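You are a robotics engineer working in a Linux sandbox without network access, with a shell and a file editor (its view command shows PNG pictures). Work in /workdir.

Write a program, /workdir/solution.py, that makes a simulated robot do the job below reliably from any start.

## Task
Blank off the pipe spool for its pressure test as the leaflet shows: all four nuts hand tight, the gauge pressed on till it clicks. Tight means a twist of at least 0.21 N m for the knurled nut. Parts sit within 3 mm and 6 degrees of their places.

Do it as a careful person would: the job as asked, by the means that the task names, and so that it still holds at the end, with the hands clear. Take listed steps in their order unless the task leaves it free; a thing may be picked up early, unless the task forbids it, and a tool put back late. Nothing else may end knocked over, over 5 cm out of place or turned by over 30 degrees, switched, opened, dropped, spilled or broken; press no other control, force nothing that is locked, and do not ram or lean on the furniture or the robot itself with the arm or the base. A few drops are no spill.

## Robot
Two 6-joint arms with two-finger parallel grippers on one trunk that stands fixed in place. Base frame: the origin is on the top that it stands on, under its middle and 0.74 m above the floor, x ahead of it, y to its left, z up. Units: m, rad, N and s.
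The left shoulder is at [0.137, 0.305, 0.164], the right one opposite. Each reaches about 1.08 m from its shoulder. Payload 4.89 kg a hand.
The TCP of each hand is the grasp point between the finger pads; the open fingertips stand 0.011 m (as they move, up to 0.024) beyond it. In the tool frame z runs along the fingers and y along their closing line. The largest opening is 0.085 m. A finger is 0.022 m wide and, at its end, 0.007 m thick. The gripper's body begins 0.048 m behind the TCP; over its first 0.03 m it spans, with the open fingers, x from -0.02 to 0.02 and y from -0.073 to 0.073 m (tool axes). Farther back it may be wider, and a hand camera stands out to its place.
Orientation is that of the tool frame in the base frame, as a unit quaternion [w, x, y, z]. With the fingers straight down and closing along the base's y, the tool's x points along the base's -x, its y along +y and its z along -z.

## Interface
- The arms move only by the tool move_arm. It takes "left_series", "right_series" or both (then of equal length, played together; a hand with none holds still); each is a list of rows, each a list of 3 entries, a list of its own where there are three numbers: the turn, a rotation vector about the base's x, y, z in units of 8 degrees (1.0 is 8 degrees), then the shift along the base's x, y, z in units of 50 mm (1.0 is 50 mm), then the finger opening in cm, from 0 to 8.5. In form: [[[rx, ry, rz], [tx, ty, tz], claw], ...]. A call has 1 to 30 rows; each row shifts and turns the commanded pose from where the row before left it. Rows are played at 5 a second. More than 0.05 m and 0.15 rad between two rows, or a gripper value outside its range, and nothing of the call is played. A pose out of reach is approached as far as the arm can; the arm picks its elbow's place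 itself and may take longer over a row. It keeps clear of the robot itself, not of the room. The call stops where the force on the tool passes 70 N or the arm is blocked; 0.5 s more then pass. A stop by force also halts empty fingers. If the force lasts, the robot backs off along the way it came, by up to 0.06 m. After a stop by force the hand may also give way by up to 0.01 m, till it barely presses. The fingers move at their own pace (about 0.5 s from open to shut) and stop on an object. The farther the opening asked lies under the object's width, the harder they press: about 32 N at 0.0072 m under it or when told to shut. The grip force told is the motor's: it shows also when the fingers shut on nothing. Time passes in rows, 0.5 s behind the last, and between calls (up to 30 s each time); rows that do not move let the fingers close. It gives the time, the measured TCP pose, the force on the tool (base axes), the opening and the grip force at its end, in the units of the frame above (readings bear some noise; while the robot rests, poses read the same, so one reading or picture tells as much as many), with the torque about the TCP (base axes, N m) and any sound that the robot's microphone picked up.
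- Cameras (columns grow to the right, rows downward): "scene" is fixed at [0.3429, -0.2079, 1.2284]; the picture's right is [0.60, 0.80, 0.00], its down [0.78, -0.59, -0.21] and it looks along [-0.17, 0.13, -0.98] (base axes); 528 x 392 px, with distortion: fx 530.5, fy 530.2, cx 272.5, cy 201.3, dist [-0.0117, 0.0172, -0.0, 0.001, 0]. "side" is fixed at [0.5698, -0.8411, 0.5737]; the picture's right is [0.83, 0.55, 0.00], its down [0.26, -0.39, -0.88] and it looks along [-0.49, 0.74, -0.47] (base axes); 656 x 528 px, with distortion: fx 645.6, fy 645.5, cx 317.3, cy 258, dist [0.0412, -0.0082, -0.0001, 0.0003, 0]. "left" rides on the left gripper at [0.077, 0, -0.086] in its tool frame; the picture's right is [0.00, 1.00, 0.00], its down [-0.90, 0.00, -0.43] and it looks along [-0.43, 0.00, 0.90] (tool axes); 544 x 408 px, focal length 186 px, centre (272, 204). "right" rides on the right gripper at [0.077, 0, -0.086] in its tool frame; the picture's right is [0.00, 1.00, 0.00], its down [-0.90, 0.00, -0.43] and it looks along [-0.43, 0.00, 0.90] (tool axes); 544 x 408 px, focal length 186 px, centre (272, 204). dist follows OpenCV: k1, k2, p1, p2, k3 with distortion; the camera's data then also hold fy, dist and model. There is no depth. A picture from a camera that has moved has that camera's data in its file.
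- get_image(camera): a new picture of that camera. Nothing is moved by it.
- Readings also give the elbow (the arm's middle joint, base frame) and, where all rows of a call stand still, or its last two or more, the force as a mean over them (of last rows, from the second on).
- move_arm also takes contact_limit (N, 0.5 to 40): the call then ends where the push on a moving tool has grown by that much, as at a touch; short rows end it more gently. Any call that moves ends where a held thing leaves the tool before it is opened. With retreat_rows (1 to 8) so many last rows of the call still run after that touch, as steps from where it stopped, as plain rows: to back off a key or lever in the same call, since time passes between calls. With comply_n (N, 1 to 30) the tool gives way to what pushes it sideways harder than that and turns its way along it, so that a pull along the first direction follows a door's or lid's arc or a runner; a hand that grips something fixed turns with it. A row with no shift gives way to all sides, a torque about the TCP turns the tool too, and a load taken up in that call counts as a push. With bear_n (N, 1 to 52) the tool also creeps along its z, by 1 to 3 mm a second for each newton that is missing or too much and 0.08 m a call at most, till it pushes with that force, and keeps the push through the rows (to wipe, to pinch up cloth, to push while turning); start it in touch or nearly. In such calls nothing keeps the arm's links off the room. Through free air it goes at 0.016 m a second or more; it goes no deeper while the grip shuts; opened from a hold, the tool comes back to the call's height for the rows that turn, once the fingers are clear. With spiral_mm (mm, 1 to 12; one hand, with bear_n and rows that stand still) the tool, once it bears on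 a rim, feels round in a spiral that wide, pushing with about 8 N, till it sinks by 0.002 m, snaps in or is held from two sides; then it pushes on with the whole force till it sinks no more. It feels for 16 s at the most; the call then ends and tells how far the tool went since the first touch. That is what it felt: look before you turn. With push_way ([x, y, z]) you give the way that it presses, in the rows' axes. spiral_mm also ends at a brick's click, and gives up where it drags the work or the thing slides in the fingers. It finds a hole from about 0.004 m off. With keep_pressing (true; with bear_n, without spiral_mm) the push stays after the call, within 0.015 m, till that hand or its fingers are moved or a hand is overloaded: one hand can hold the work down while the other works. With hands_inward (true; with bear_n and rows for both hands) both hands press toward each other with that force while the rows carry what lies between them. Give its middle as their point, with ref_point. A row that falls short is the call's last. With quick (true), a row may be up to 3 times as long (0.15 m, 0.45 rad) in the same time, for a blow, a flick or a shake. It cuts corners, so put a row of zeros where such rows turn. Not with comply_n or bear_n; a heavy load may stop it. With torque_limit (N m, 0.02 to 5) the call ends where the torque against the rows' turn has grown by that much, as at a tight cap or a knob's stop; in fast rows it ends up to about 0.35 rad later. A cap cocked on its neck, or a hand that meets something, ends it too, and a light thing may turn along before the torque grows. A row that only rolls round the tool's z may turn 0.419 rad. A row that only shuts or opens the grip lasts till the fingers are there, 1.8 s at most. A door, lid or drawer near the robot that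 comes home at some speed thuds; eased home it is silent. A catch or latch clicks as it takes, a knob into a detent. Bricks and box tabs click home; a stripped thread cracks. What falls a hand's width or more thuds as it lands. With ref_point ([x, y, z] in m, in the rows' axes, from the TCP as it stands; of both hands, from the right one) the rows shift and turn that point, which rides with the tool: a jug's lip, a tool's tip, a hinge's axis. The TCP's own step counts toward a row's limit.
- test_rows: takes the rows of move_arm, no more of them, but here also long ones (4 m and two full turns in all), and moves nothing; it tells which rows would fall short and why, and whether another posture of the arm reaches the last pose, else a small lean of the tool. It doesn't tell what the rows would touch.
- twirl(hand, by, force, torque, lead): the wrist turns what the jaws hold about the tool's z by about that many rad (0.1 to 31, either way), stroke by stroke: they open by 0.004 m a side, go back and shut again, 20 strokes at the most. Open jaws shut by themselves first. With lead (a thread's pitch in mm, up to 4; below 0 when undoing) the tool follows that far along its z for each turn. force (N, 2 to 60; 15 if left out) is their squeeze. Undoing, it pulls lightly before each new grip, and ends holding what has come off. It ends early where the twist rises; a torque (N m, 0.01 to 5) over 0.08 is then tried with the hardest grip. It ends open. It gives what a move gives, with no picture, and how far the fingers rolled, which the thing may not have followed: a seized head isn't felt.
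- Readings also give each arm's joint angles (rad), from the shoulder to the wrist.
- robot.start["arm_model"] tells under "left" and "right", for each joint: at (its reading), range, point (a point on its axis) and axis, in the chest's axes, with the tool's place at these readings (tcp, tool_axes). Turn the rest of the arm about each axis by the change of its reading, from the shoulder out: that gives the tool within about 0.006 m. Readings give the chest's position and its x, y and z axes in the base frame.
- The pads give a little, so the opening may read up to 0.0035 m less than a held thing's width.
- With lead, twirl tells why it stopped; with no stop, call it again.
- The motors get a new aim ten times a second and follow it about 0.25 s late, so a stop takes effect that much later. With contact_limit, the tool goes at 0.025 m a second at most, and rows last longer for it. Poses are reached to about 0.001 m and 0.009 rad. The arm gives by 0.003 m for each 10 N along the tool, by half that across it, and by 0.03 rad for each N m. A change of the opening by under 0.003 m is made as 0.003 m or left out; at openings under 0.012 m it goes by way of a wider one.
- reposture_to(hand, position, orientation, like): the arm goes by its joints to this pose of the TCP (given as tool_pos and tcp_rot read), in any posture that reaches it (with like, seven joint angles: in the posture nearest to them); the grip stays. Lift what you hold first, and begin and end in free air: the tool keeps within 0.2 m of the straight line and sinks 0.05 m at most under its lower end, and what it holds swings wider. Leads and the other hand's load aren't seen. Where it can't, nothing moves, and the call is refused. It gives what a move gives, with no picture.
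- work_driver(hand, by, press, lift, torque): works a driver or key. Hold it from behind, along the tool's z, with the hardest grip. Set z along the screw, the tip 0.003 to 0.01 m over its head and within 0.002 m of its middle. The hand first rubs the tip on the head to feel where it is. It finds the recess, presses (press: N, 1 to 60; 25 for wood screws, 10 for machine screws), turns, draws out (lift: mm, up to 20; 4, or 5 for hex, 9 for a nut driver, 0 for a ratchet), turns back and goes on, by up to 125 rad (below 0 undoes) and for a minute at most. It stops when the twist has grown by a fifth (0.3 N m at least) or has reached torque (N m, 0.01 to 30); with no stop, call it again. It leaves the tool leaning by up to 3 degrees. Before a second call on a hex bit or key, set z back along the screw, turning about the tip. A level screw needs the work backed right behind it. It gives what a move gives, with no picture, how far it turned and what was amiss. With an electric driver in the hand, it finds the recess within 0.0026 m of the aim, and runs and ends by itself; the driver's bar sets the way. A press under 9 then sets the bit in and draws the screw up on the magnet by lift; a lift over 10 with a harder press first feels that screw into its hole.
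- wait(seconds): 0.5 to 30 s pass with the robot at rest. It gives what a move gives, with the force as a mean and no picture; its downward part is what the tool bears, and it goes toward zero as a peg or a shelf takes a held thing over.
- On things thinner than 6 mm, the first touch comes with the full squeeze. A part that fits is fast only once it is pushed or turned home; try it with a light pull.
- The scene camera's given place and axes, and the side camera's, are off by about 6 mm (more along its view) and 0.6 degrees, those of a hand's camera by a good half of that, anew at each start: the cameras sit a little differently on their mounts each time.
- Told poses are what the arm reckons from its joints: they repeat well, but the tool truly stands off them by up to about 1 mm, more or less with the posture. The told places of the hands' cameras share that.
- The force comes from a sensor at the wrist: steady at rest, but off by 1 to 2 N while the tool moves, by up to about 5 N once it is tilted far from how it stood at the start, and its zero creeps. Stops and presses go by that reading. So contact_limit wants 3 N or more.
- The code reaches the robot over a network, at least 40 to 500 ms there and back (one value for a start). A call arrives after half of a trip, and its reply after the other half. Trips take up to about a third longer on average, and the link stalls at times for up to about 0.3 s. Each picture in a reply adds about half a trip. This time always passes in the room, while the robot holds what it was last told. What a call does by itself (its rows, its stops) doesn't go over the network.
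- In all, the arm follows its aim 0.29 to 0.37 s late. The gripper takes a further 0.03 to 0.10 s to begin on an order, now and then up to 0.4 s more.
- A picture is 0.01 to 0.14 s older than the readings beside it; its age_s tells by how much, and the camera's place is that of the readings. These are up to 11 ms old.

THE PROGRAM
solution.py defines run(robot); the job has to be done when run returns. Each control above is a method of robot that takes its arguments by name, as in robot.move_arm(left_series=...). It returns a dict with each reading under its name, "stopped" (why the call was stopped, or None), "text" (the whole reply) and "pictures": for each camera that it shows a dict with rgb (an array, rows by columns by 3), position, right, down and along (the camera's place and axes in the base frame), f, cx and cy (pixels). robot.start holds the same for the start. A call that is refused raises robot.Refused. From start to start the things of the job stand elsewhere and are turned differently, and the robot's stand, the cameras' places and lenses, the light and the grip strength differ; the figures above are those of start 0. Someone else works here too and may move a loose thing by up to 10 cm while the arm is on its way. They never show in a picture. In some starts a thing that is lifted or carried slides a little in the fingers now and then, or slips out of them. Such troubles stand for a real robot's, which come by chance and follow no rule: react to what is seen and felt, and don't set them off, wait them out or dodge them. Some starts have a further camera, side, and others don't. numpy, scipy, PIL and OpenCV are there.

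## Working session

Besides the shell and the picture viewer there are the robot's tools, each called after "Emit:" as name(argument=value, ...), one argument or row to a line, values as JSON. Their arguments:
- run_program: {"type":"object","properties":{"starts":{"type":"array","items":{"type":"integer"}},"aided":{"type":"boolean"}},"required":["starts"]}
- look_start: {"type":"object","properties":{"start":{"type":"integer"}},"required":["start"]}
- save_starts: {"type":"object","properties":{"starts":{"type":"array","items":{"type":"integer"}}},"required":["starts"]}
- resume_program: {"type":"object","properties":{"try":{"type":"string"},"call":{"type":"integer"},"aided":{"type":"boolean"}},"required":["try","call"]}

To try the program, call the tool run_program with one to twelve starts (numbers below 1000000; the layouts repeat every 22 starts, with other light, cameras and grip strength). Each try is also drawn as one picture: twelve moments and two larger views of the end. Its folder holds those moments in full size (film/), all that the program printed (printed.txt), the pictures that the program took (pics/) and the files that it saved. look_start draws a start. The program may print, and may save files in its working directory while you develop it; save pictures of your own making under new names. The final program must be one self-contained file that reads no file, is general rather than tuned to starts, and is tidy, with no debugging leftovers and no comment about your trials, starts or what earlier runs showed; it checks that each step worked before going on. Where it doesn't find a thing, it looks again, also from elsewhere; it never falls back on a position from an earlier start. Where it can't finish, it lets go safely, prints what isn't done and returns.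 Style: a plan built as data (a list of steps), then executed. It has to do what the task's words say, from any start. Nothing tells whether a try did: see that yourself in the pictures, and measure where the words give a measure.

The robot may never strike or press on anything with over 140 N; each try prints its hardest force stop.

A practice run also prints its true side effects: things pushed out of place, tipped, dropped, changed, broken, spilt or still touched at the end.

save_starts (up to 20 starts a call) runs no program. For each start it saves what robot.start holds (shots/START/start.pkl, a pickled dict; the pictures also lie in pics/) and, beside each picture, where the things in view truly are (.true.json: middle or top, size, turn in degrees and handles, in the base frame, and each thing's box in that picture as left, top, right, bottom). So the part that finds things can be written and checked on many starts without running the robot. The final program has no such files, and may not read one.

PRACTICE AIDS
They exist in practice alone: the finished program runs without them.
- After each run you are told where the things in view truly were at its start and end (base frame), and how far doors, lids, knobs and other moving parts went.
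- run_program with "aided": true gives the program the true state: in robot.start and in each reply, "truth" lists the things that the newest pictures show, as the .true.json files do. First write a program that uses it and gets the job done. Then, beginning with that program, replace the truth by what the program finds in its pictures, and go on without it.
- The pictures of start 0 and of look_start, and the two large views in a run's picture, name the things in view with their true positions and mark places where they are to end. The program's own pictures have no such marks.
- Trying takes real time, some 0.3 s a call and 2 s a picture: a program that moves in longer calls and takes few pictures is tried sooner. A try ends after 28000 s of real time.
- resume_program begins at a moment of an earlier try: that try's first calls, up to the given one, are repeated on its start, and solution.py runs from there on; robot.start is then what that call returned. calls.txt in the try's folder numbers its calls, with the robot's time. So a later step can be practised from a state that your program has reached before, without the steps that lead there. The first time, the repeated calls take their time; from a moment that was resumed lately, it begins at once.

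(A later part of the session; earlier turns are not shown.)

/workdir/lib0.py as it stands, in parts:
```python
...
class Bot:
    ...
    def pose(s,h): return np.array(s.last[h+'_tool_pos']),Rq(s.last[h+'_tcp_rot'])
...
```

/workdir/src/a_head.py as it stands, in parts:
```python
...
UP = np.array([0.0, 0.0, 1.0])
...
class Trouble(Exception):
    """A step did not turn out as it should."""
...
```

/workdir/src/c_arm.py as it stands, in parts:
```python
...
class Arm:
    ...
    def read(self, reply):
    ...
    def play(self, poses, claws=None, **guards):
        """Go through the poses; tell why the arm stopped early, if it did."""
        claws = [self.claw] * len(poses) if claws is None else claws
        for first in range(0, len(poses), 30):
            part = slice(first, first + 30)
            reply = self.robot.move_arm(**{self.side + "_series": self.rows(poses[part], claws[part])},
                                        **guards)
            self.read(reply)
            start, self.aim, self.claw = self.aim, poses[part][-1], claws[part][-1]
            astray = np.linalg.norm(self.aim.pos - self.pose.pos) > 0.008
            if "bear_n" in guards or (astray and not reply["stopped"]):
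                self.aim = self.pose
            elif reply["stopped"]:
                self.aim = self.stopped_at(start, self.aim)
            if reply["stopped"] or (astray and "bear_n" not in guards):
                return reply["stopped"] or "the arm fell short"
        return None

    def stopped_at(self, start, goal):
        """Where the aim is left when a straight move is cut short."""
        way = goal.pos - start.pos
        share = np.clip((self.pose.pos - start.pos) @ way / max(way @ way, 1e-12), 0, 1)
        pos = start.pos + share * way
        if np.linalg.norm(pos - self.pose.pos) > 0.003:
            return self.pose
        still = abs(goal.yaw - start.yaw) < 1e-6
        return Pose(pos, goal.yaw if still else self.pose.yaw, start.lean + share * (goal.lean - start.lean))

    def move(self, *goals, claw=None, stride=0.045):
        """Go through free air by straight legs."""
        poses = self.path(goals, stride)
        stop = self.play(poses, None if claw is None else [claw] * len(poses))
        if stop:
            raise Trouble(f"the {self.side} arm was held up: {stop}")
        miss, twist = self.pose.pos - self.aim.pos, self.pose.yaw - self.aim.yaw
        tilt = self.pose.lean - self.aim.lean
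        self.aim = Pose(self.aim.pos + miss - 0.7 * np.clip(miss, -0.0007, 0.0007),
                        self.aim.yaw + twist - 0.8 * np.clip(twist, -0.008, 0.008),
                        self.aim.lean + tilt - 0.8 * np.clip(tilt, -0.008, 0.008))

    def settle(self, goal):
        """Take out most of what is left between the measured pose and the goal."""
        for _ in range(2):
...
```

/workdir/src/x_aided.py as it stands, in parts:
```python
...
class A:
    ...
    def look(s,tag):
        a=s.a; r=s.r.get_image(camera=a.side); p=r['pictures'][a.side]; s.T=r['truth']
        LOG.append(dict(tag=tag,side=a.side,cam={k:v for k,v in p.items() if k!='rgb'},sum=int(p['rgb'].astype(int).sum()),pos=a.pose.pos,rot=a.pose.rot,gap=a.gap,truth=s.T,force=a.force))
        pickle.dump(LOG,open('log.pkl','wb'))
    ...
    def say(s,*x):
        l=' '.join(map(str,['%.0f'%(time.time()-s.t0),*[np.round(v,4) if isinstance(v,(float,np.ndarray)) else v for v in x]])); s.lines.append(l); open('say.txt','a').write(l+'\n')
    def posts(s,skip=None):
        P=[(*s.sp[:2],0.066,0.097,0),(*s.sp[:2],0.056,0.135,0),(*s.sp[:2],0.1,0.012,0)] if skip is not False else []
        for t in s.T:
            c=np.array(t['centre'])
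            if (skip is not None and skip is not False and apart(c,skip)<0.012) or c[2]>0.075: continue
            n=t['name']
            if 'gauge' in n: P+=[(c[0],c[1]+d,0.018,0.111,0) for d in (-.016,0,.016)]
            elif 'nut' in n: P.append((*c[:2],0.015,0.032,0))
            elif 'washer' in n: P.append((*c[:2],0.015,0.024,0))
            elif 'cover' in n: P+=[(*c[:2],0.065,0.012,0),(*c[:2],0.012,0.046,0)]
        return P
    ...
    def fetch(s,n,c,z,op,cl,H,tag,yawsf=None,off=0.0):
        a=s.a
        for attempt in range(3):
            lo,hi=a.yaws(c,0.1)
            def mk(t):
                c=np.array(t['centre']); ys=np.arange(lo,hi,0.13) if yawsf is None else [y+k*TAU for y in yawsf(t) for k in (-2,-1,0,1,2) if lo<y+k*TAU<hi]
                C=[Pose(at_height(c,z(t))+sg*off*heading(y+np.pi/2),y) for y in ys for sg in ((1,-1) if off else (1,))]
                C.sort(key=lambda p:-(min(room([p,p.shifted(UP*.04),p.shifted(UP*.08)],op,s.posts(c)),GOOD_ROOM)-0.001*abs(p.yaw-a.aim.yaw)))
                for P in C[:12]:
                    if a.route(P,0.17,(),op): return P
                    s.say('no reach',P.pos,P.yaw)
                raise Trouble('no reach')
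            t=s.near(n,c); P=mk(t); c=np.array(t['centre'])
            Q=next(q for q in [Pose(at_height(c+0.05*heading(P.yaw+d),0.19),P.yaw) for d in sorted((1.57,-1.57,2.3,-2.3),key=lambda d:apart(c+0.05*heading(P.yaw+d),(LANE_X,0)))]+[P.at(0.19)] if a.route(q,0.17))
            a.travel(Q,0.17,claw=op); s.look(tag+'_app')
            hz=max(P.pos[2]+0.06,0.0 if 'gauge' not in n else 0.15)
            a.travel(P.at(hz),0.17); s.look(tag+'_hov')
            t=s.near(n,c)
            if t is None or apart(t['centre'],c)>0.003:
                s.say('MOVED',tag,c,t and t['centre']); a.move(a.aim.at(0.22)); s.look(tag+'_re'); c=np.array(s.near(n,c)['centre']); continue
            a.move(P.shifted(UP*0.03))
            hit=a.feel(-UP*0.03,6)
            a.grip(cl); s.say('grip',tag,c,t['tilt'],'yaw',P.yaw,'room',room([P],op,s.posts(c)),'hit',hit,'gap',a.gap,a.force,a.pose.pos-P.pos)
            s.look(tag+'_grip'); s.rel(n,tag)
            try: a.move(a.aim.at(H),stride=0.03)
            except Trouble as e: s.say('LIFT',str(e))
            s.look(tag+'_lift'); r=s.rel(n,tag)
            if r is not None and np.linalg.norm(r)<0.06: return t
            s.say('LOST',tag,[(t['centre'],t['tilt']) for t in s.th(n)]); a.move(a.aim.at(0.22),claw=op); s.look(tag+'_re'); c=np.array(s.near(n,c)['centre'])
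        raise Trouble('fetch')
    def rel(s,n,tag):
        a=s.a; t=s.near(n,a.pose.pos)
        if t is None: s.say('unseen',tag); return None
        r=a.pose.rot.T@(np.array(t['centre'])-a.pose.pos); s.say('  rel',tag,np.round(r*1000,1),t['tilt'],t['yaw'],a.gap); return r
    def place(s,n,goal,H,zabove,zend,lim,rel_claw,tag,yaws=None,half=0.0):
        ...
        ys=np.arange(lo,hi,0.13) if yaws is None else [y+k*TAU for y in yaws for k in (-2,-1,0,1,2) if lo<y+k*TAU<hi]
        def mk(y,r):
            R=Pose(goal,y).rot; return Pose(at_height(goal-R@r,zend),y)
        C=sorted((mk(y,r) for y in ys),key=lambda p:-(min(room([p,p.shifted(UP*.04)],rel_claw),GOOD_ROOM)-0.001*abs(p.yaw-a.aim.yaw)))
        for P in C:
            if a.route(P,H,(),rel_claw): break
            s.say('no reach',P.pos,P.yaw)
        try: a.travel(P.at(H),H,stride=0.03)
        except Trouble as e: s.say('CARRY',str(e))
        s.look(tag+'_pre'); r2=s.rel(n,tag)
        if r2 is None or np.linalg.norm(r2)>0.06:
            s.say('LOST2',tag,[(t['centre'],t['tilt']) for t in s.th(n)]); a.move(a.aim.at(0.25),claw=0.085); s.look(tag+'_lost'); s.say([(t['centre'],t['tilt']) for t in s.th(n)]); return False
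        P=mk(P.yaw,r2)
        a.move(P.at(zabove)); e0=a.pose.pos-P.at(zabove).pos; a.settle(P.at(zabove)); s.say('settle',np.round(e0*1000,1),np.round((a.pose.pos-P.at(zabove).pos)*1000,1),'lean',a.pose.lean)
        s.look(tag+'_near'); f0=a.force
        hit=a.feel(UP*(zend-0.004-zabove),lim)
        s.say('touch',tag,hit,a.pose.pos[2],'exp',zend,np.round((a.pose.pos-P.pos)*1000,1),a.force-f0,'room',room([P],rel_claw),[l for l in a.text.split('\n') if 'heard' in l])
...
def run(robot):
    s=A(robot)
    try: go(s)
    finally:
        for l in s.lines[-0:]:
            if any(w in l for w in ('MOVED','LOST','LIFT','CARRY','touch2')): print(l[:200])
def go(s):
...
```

Emit:
run_program(
  starts=[1,3,10,14,17],
  aided=true,
)

```text
start 1: the program crashed; ended at 483 s after 394 calls; force stops 0; side effects: none; picture: runs/016_start1/film.png
truly, at the start (base frame, m): fibre gasket middle [0.215, 0.29, 0.018], turned -90.0 degrees; test cover middle [0.044, 0.244, 0.023], turned -63.0 degrees; thick washer middle [0.073, -0.087, 0.021], turned -90.0 degrees; thick washer middle [0.073, -0.148, 0.021], turned -92.0 degrees; thick washer middle [0.073, -0.211, 0.021], turned -90.0 degrees; thick washer middle [0.073, -0.273, 0.021], turned -90.0 degrees; knurled nut middle [0.139, -0.092, 0.02], turned -90.0 degrees; knurled nut middle [0.148, -0.141, 0.02], turned -101.0 degrees; knurled nut middle [0.135, -0.211, 0.02], turned -69.0 degrees; knurled nut middle [0.137, -0.267, 0.02], turned -100.0 degrees; pressure gauge middle [0.199, -0.15, 0.059], turned -90.0 degrees; leaflet middle [0.424, -0.036, 0.133], turned -101.0 degrees
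truly, at the end (base frame, m): fibre gasket middle [0.15, 0.08, 0.083], turned -90.0 degrees; test cover middle [0.15, 0.08, 0.107], turned -90.0 degrees; thick washer middle [0.186, 0.116, 0.099], turned -68.0 degrees; thick washer middle [0.116, 0.045, 0.099], turned -92.0 degrees; thick washer middle [0.186, 0.045, 0.099], turned -79.0 degrees; thick washer middle [0.115, 0.115, 0.099], turned -90.0 degrees; knurled nut middle [0.185, 0.115, 0.123], turned -89.0 degrees; knurled nut middle [0.115, 0.045, 0.123], turned -104.0 degrees; knurled nut middle [0.185, 0.045, 0.123], turned -73.0 degrees; knurled nut middle [0.115, 0.115, 0.123], turned -96.0 degrees; pressure gauge middle [0.15, 0.08, 0.165], turned -90.0 degrees; leaflet middle [0.424, -0.036, 0.133], turned -101.0 degrees
Traceback (most recent call last):
  File "solution.py", line 419, in run
    try: go(s)
         ~~^^^
  File "solution.py", line 469, in go
    s.place('gauge',s.sp+UP*0.166,0.225,0.212,0.1928,9,0.085,'gauge',[a.aim.yaw])
    ~~~~~~~^^^^^^^^^^^^^^^^^^^^^^^^^^^^^^^^^^^^^^^^^^^^^^^^^^^^^^^^^^^^^^^^^^^^^^
  File "solution.py", line 414, in place
    a.grip(rel_claw); a.move(a.aim.at(H+0.01)); s.look(tag+'_done'); t=s.near(n,goal); s.say('placed',tag,t and (np.round((np.array(t['centre'])-goal)*1000,1),t['tilt'],t['yaw']))
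                      ~~~~~~^^^^^^^^^^^^^^^^^^
  File "solution.py", line 230, in move
    raise Trouble(f"the {self.side} arm was held up: {stop}")
<run_path>.Trouble: the left arm was held up: the arm fell short

start 3: the program crashed; ended at 276 s after 274 calls; force stops 0; side effects: none; picture: runs/016_start3/film.png
truly, at the start (base frame, m): fibre gasket middle [0.085, -0.29, 0.018], turned 90.0 degrees; test cover middle [0.281, -0.211, 0.023], turned 83.0 degrees; thick washer middle [0.227, 0.087, 0.021], turned 90.0 degrees; thick washer middle [0.205, 0.152, 0.016], turned 90.0 degrees; thick washer middle [0.227, 0.211, 0.021], turned 90.0 degrees; thick washer middle [0.2, 0.27, 0.011], turned 97.0 degrees; knurled nut middle [0.154, 0.095, 0.02], turned 101.0 degrees; knurled nut middle [0.151, 0.163, 0.02], turned 95.0 degrees; knurled nut middle [0.113, 0.255, 0.02], turned 72.0 degrees; knurled nut middle [0.164, 0.221, 0.02], turned 95.0 degrees; pressure gauge middle [0.101, 0.15, 0.059], turned 90.0 degrees
truly, at the end (base frame, m): fibre gasket middle [0.15, -0.081, 0.083], turned 90.0 degrees; test cover middle [0.15, -0.08, 0.107], turned 90.0 degrees; thick washer middle [0.185, -0.044, 0.099], turned 92.0 degrees; thick washer middle [0.115, -0.115, 0.099], turned 92.0 degrees; thick washer middle [0.186, -0.115, 0.099], turned 91.0 degrees; thick washer middle [0.2, 0.27, 0.011], turned 97.0 degrees; knurled nut middle [0.154, 0.095, 0.02], turned 101.0 degrees; knurled nut middle [0.151, 0.163, 0.02], turned 95.0 degrees; knurled nut middle [0.113, 0.255, 0.02], turned 72.0 degrees; knurled nut middle [0.164, 0.221, 0.02], turned 95.0 degrees; pressure gauge middle [0.101, 0.15, 0.059], turned 90.0 degrees
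200 touch2 0.1372 [-0.2  0.4 17.5]
204 touch2 0.1365 [-0.1  0.4 16.8]
209 touch2 0.1267 [0.4 0.2 7. ]
257 LOST washer3 [([0.185, -0.044, 0.099], 0), ([0.115, -0.115, 0.099], 0), ([0.186, -0.115, 0.099], 0), ([0.2, 0.27, 0.011], 0)]
268 LOST washer3 [([0.185, -0.044, 0.099], 0), ([0.115, -0.115, 0.099], 0), ([0.186, -0.115, 0.099], 0), ([0.2, 0.27, 0.011], 0)]
279 LOST washer3 [([0.185, -0.044, 0.099], 0), ([0.115, -0.115, 0.099], 0), ([0.186, -0.115, 0.099], 0), ([0.2, 0.27, 0.011], 0)]
Traceback (most recent call last):
  File "solution.py", line 419, in run
    try: go(s)
         ~~^^^
  File "solution.py", line 461, in go
    t=s.fetch(n,np.array(t['centre']),lambda t:max(t['centre'][2]+0.0195,0.0335),0.042,0.022,0.17,n+str(k),(lambda t:[0,np.pi]) if t['tilt']>8 else None)
  File "solution.py", line 377, in fetch
    raise Trouble('fetch')
<run_path>.Trouble: fetch

start 10: the program crashed; ended at 263 s after 233 calls; force stops 0; side effects: none; picture: runs/016_start10/film.png
truly, at the start (base frame, m): fibre gasket middle [0.215, 0.285, 0.018], turned -89.0 degrees; test cover middle [0.039, 0.236, 0.023], turned -79.0 degrees; thick washer middle [0.073, -0.087, 0.021], turned -90.0 degrees; thick washer middle [0.073, -0.149, 0.021], turned -90.0 degrees; thick washer middle [0.108, -0.22, 0.011], turned -99.0 degrees; thick washer middle [0.073, -0.273, 0.021], turned -90.0 degrees; knurled nut middle [0.147, -0.098, 0.02], turned -83.0 degrees; knurled nut middle [0.137, -0.155, 0.02], turned -88.0 degrees; knurled nut middle [0.172, -0.22, 0.02], turned -116.0 degrees; knurled nut middle [0.123, -0.274, 0.02], turned -92.0 degrees; pressure gauge middle [0.199, -0.15, 0.059], turned -90.0 degrees; leaflet middle [0.457, 0.157, 0.133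], turned -88.0 degrees
truly, at the end (base frame, m): fibre gasket middle [0.151, 0.08, 0.083], turned -89.0 degrees; test cover middle [0.15, 0.08, 0.107], turned -90.0 degrees; thick washer middle [0.186, 0.115, 0.099], turned -90.0 degrees; thick washer middle [0.115, 0.045, 0.099], turned -89.0 degrees; thick washer middle [0.108, -0.22, 0.011], turned -99.0 degrees; thick washer middle [0.073, -0.273, 0.021], turned -90.0 degrees; knurled nut middle [0.147, -0.098, 0.02], turned -83.0 degrees; knurled nut middle [0.137, -0.155, 0.02], turned -88.0 degrees; knurled nut middle [0.172, -0.22, 0.02], turned -116.0 degrees; knurled nut middle [0.123, -0.274, 0.02], turned -92.0 degrees; pressure gauge middle [0.199, -0.15, 0.059], turned -90.0 degrees
221 LOST washer2 [([0.186, 0.115, 0.099], 0), ([0.115, 0.045, 0.099], 0), ([0.108, -0.22, 0.011], 0), ([0.073, -0.273, 0.021], 0)]
231 LOST washer2 [([0.186, 0.115, 0.099], 0), ([0.115, 0.045, 0.099], 0), ([0.108, -0.22, 0.011], 0), ([0.073, -0.273, 0.021], 0)]
241 LOST washer2 [([0.186, 0.115, 0.099], 0), ([0.115, 0.045, 0.099], 0), ([0.108, -0.22, 0.011], 0), ([0.073, -0.273, 0.021], 0)]
Traceback (most recent call last):
  File "solution.py", line 419, in run
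    try: go(s)
         ~~^^^
  File "solution.py", line 461, in go
    t=s.fetch(n,np.array(t['centre']),lambda t:max(t['centre'][2]+0.0195,0.0335),0.042,0.022,0.17,n+str(k),(lambda t:[0,np.pi]) if t['tilt']>8 else None)
  File "solution.py", line 377, in fetch
    raise Trouble('fetch')
<run_path>.Trouble: fetch

start 14: the program crashed; ended at 471 s after 414 calls; force stops 0; side effects: none; picture: runs/016_start14/film.png
truly, at the start (base frame, m): fibre gasket middle [0.085, -0.29, 0.018], turned 90.0 degrees; test cover middle [0.279, -0.276, 0.023], turned 71.0 degrees; thick washer middle [0.206, 0.092, 0.016], turned 80.0 degrees; thick washer middle [0.227, 0.149, 0.021], turned 90.0 degrees; thick washer middle [0.227, 0.211, 0.021], turned 90.0 degrees; thick washer middle [0.206, 0.267, 0.016], turned 103.0 degrees; knurled nut middle [0.147, 0.101, 0.02], turned 96.0 degrees; knurled nut middle [0.18, 0.165, 0.02], turned 94.0 degrees; knurled nut middle [0.116, 0.255, 0.02], turned 74.0 degrees; knurled nut middle [0.169, 0.215, 0.02], turned 98.0 degrees; pressure gauge middle [0.101, 0.15, 0.059], turned 90.0 degrees
truly, at the end (base frame, m): fibre gasket middle [0.15, -0.082, 0.083], turned 89.0 degrees; test cover middle [0.151, -0.08, 0.107], turned 90.0 degrees; thick washer middle [0.186, -0.045, 0.099], turned 75.0 degrees; thick washer middle [0.114, -0.115, 0.099], turned 92.0 degrees; thick washer middle [0.185, -0.115, 0.099], turned 90.0 degrees; thick washer middle [0.115, -0.045, 0.099], turned 105.0 degrees; knurled nut middle [0.185, -0.045, 0.123], turned 98.0 degrees; knurled nut middle [0.115, -0.115, 0.123], turned 98.0 degrees; knurled nut middle [0.115, -0.045, 0.123], turned 75.0 degrees; knurled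 nut middle [0.185, -0.115, 0.123], turned 96.0 degrees; pressure gauge middle [0.151, -0.08, 0.165], turned 90.0 degrees; leaflet middle [-0.186, -0.067, 0.133], turned 98.0 degrees
192 touch2 0.1365 [ 0.1  0.4 16.8]
197 touch2 0.1366 [-0.2  0.1 16.9]
203 touch2 0.1202 [0.3 0.1 0.5]
308 touch2 0.1369 [-0.3 -0.1 17.2]
312 touch2 0.1359 [-0.4 -0.4 16.2]
317 touch2 0.1271 [0.4 0.3 7.4]
Traceback (most recent call last):
  File "solution.py", line 419, in run
    try: go(s)
         ~~^^^
  File "solution.py", line 469, in go
    s.place('gauge',s.sp+UP*0.166,0.225,0.212,0.1928,9,0.085,'gauge',[a.aim.yaw])
    ~~~~~~~^^^^^^^^^^^^^^^^^^^^^^^^^^^^^^^^^^^^^^^^^^^^^^^^^^^^^^^^^^^^^^^^^^^^^^
  File "solution.py", line 414, in place
    a.grip(rel_claw); a.move(a.aim.at(H+0.01)); s.look(tag+'_done'); t=s.near(n,goal); s.say('placed',tag,t and (np.round((np.array(t['centre'])-goal)*1000,1),t['tilt'],t['yaw']))
                      ~~~~~~^^^^^^^^^^^^^^^^^^
  File "solution.py", line 230, in move
    raise Trouble(f"the {self.side} arm was held up: {stop}")
<run_path>.Trouble: the right arm was held up: the arm fell short

start 17: the program crashed; ended at 412 s after 396 calls; force stops 0; side effects: none; picture: runs/016_start17/film.png
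truly, at the start (base frame, m): fibre gasket middle [0.217, 0.284, 0.018], turned -86.0 degrees; test cover middle [0.009, 0.273, 0.023], turned -103.0 degrees; thick washer middle [0.073, -0.087, 0.021], turned -90.0 degrees; thick washer middle [0.073, -0.149, 0.021], turned -90.0 degrees; thick washer middle [0.073, -0.211, 0.021], turned -90.0 degrees; thick washer middle [0.073, -0.273, 0.021], turned -90.0 degrees; knurled nut middle [0.129, -0.102, 0.02], turned -99.0 degrees; knurled nut middle [0.142, -0.159, 0.02], turned -92.0 degrees; knurled nut middle [0.187, -0.234, 0.02], turned -106.0 degrees; knurled nut middle [0.129, -0.265, 0.02], turned -63.0 degrees; pressure gauge middle [0.199, -0.15, 0.059], turned -90.0 degrees; leaflet middle [0.449, -0.018, 0.133], turned -108.0 degrees
truly, at the end (base frame, m): fibre gasket middle [0.151, 0.08, 0.083], turned -80.0 degrees; test cover middle [0.15, 0.08, 0.107], turned -89.0 degrees; thick washer middle [0.186, 0.115, 0.099], turned -67.0 degrees; thick washer middle [0.115, 0.045, 0.099], turned -90.0 degrees; thick washer middle [0.185, 0.044, 0.099], turned -79.0 degrees; thick washer middle [0.115, 0.115, 0.099], turned -90.0 degrees; knurled nut middle [0.185, 0.115, 0.123], turned -90.0 degrees; knurled nut middle [0.115, 0.045, 0.123], turned -92.0 degrees; knurled nut middle [0.185, 0.045, 0.123], turned -105.0 degrees; knurled nut middle [0.115, 0.115, 0.123], turned -65.0 degrees; pressure gauge middle [0.15, 0.08, 0.165], turned -90.0 degrees; leaflet middle [0.449, -0.018, 0.133], turned -108.0 degrees
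95 touch2 0.1282 [ 0.  -0.   5.9]
Traceback (most recent call last):
  File "solution.py", line 419, in run
    try: go(s)
         ~~^^^
  File "solution.py", line 469, in go
    s.place('gauge',s.sp+UP*0.166,0.225,0.212,0.1928,9,0.085,'gauge',[a.aim.yaw])
    ~~~~~~~^^^^^^^^^^^^^^^^^^^^^^^^^^^^^^^^^^^^^^^^^^^^^^^^^^^^^^^^^^^^^^^^^^^^^^
  File "solution.py", line 414, in place
    a.grip(rel_claw); a.move(a.aim.at(H+0.01)); s.look(tag+'_done'); t=s.near(n,goal); s.say('placed',tag,t and (np.round((np.array(t['centre'])-goal)*1000,1),t['tilt'],t['yaw']))
                      ~~~~~~^^^^^^^^^^^^^^^^^^
  File "solution.py", line 230, in move
    raise Trouble(f"the {self.side} arm was held up: {stop}")
<run_path>.Trouble: the left arm was held up: the arm fell short
```

```bash
cd /workdir; for s in 1 14 17; do grep -E "gauge|push" runs/016_start$s/say.txt | cut -c1-150; done; grep -E "washer3" runs/016_start3/say.txt | head -4; grep washer2 runs/016_start10/say.txt | head -3; echo; python - <<'EOF'
import re,numpy as np
for r in ('014_start0','016_start1','016_start3','016_start10','016_start14','016_start17'):
    f=f'/workdir/runs/{r}/say.txt' if r[2]=='6' else f'/workdir/runs/{r}/printed.txt'
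    D={}
    for l in open(f):
        m=re.search(r'rel (\w+) \[(.*)\] (\S+) (\S+) (\S+)',l)
        if m: D.setdefault(m[1],[]).append((np.array(m[2].split(),float),float(m[3]),float(m[5])))
    print(r)
    for k,v in D.items():
        if max(np.abs(x[0]-v[0][0]).max() for x in v)>1.3 or max(x[1] for x in v)>2: print('  ',k,[(x[0].tolist(),x[1]) for i,x in enumerate(v) if i!=2][:6])
EOF
```

```text
448 grip gauge [ 0.199 -0.15   0.059] 0 yaw 0.0 room 0.0973 hit False gap 0.0629 [-2.7  1.1  1.7] [-0.0001 -0.0002  0.0007]
449   rel gauge [-0.   0.2 26.7] 0 -90.0 0.0629
451   rel gauge [-0.1 -0.3 26.4] 0 -90.0 0.0629
451 {'name': 'pressure gauge', 'centre': [0.199, -0.15, 0.059], 'size': [0.063, 0.028, 0.102], 'yaw': -90.0, 'tilt': 0, 'foot_top_z': [0.008, 0.111]}
451   rel gauge [-0.1 -0.3 26.4] 0 -90.0 0.0629
455   rel gauge [ 0.2 -0.1 26.8] 0 -90.0 0.0629
460 touch gauge True 0.1933 exp 0.1928 [ 0.1 -0.2  0.5] [-0.3  0.2  0.1] room 0.0824 []
461 push 0.1931 [-0.6  0.7  5.4] []
464 push 0.1931 [-0.7  1.5 10.4] []
466 push 0.193 [-1.   0.3 15. ] []
468 push 0.1929 [-2.8  1.  20.2] []
470 push 0.1918 [-3.4  1.5 23.4] ['heard: snap']
448 grip gauge [0.101 0.15  0.059] 0 yaw 0.0 room 0.0636 hit False gap 0.0628 [-0.6  0.   4.2] [0.0006 0.0003 0.0007]
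449   rel gauge [ 0.7  0.6 26.7] 0 90.0 0.0628
451   rel gauge [ 0.5  0.4 26.2] 1 90.0 0.0628
451 {'name': 'pressure gauge', 'centre': [0.101, 0.15, 0.059], 'size': [0.063, 0.028, 0.102], 'yaw': 90.0, 'tilt': 0, 'foot_top_z': [0.008, 0.111]}
451   rel gauge [ 0.5  0.4 26.2] 1 90.0 0.0628
455   rel gauge [ 1.   0.2 26.2] 1 90.0 0.0628
459 touch gauge True 0.1927 exp 0.1928 [ 0.1  0.4 -0.1] [0.  0.1 1.1] room 0.0833 []
462 push 0.1925 [-0.9 -0.9  7.6] []
464 push 0.1924 [-0.8 -1.3 10.1] []
467 push 0.1923 [-1.4 -2.2 15.1] []
470 push 0.1919 [-0.5 -0.4 19.2] []
472 push 0.191 [-1.2 -3.3 21.4] ['heard: snap']
409 grip gauge [ 0.199 -0.15   0.059] 0 yaw 0.0 room 0.0973 hit False gap 0.0628 [-0.6  0.5  2.7] [-0.0002 -0.0005  0.0006]
410   rel gauge [-0.2 -0.5 26.6] 0 -90.0 0.0628
412   rel gauge [-0.5  0.  26.8] 0 -90.0 0.0628
412 {'name': 'pressure gauge', 'centre': [0.199, -0.15, 0.059], 'size': [0.063, 0.028, 0.102], 'yaw': -90.0, 'tilt': 0, 'foot_top_z': [0.008, 0.111]}
412   rel gauge [-0.5  0.  26.8] 0 -90.0 0.0628
416   rel gauge [-0.2 -0.3 26.2] 0 -90.0 0.0628
421 touch gauge True 0.1932 exp 0.1928 [0.3 0.2 0.4] [-0.2  0.   0.8] room 0.0824 []
424 push 0.1931 [-0.7  0.1  5.1] []
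426 push 0.193 [-0.9  1.2 10.4] []
429 push 0.193 [-1.6  1.9 15.6] []
431 push 0.1926 [-1.1  2.1 20.7] []
434 push 0.1917 [-4.3  2.9 23.6] ['heard: snap']
255 grip washer3 [0.2   0.27  0.011] 0 yaw 1.6793 room 0.0211 hit True gap 0.0219 [-0.1 -0.2 -0.7] [0.0001 0.0007 0.0121]
256   rel washer3 [ 0.8  0.3 34.6] 0 97.0 0.0219
257   rel washer3 [  0.4   0.4 158.5] 0 97.0 0.0219
257 LOST washer3 [([0.185, -0.044, 0.099], 0), ([0.115, -0.115, 0.099], 0), ([0.186, -0.115, 0.099], 0), ([0.2, 0.27, 0.011], 0)]
219 grip washer2 [ 0.108 -0.22   0.011] 0 yaw 1.0344 room 0.0154 hit True gap 0.022 [ 0.4 -0.3 -0.9] [ 0.0007 -0.0004  0.0066]
219   rel washer2 [-0.1  0.8 29.1] 0 -99.0 0.022
221   rel washer2 [ -0.8  -0.3 159.7] 0 -99.0 0.022

014_start0
   gasket [([-0.4, 32.4, 20.2], 0.0), ([12.5, 32.9, 26.2], 27.0), ([12.0, 32.5, 26.4], 27.0)]
   washer3 [([0.4, 0.4, 19.4], 1.0), ([0.0, 0.1, 20.0], 1.0), ([0.0, -0.1, 21.6], 1.0)]
016_start1
016_start3
   gasket [([-0.2, -32.7, 20.1], 0.0), ([-0.2, -33.2, 20.8], 1.0), ([-0.3, -32.7, 21.5], 0.0)]
   washer1 [([-0.9, -0.4, 19.5], 21.0), ([-1.8, 0.6, 19.6], 21.0), ([-1.0, 0.3, 19.9], 21.0), ([-2.0, -0.2, 19.6], 21.0), ([-1.4, -0.2, 20.2], 18.0), ([-1.0, -0.2, 19.5], 18.0)]
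   washer3 [([0.8, 0.3, 34.6], 0.0), ([0.4, 0.4, 158.5], 0.0), ([-0.0, 0.3, 158.8], 0.0), ([0.2, -0.2, 34.7], 0.0), ([0.8, -0.7, 158.8], 0.0)]
016_start10
   washer2 [([-0.1, 0.8, 29.1], 0.0), ([-0.8, -0.3, 159.7], 0.0), ([-0.7, -0.6, 159.2], 0.0), ([0.1, 0.4, 29.2], 0.0), ([1.3, 0.6, 159.7], 0.0)]
016_start14
   gasket [([0.8, -31.7, 20.1], 0.0), ([0.8, -32.2, 21.2], 3.0), ([0.2, -31.8, 21.7], 3.0)]
   washer0 [([0.3, 0.9, 19.6], 21.0), ([0.2, 1.2, 20.1], 21.0), ([0.8, 1.0, 19.5], 21.0), ([0.4, 0.2, 18.9], 18.0), ([1.0, 0.6, 19.5], 17.0), ([0.2, 1.1, 19.6], 13.0)]
   washer2 [([0.2, 0.6, 19.7], 1.0), ([-0.1, 0.5, 19.2], 1.0), ([-1.2, 0.4, 19.0], 1.0)]
   washer3 [([0.2, 0.9, 19.4], 22.0), ([-0.2, 1.2, 19.4], 22.0), ([-0.4, 1.1, 19.9], 22.0), ([-0.2, 0.9, 19.7], 21.0), ([0.1, 0.6, 18.9], 21.0), ([-0.8, 0.6, 17.9], 19.0)]
016_start17
   cover [([0.2, 0.0, 14.9], 0.0), ([-2.3, 0.5, 18.9], 26.0), ([-2.8, 0.5, 20.9], 15.0), ([-2.1, 0.4, 21.3], 0.0)]
```

```bash
cd /workdir && python - <<'EOF'
s=open('src/c_arm.py').read()
old=s[s.index("            astray = np.linalg.norm"):s.index("    def stopped_at")]
new='''            if reply["stopped"]:
                self.aim = self.stopped_at(start, self.aim)
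                return reply["stopped"]
        return None

'''
s=s.replace(old,new)
s=s.replace('''        if stop:
            raise Trouble(f"the {self.side} arm was held up: {stop}")
        miss, twist''','''        miss, twist''')
s=s.replace('''                        self.aim.lean + tilt - 0.8 * np.clip(tilt, -0.008, 0.008))
''','''                        self.aim.lean + tilt - 0.8 * np.clip(tilt, -0.008, 0.008))
        if stop or np.linalg.norm(miss) > 0.012:
            raise Trouble(f"the {self.side} arm was held up: {stop or 'it fell short'}")
''')
open('src/c_arm.py','w').write(s)
s=open('src/x_aided.py').read()
s=s.replace("(lambda t:[0,np.pi]) if t['tilt']>8 else None","(lambda t:[0,np.pi,-.2,.2]) if t['centre'][2]<0.019 else None")
s=s.replace("""            s.look(tag+'_grip'); s.rel(n,tag)""","""            s.look(tag+'_grip'); s.rel(n,tag); s.say('heard',[l for l in a.text.split('\\n') if 'heard' in l])""")
s=s.replace("except Trouble as e: s.say('LIFT',str(e))","except Trouble as e: s.say('LIFT',str(e),a.text[:150],a.text[-300:])")
s=s.replace("except Trouble as e: s.say('CARRY',str(e))","except Trouble as e: s.say('CARRY',str(e),a.text[:150],a.text[-300:])")
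s=s.replace("""        r=s.rel(n,tag)
        ys=""","""        r=s.rel(n,tag)
        if r is None: return False
        ys=""")
s=s.replace("""    s.place('gauge',s.sp+UP*0.166,0.225,0.212,0.1928,9,0.085,'gauge',[a.aim.yaw])
""","""    s.place('gauge',s.sp+UP*0.166,0.225,0.212,0.1928,9,0.085,'gauge',[a.aim.yaw])
""")
s=s.replace("""        if 'gauge' in n:
            for k in range(8)""","""        if 'gauge' in n and a.pose.pos[2]<0.2:
            for k in range(8)""")
s=s.replace("'touch2')): print(l[:200])","'xx')): print(l[:160])")
s=s.replace("""    try: go(s)
""","""    try: go(s)
    except Exception as e:
        import traceback; s.say(traceback.format_exc()); print('FAIL',repr(e)[:100])
""")
open('src/x_aided.py','w').write(s)
EOF
cat src/a_head.py src/c_arm.py src/x_aided.py > solution.py
```

```text
(no output)
```

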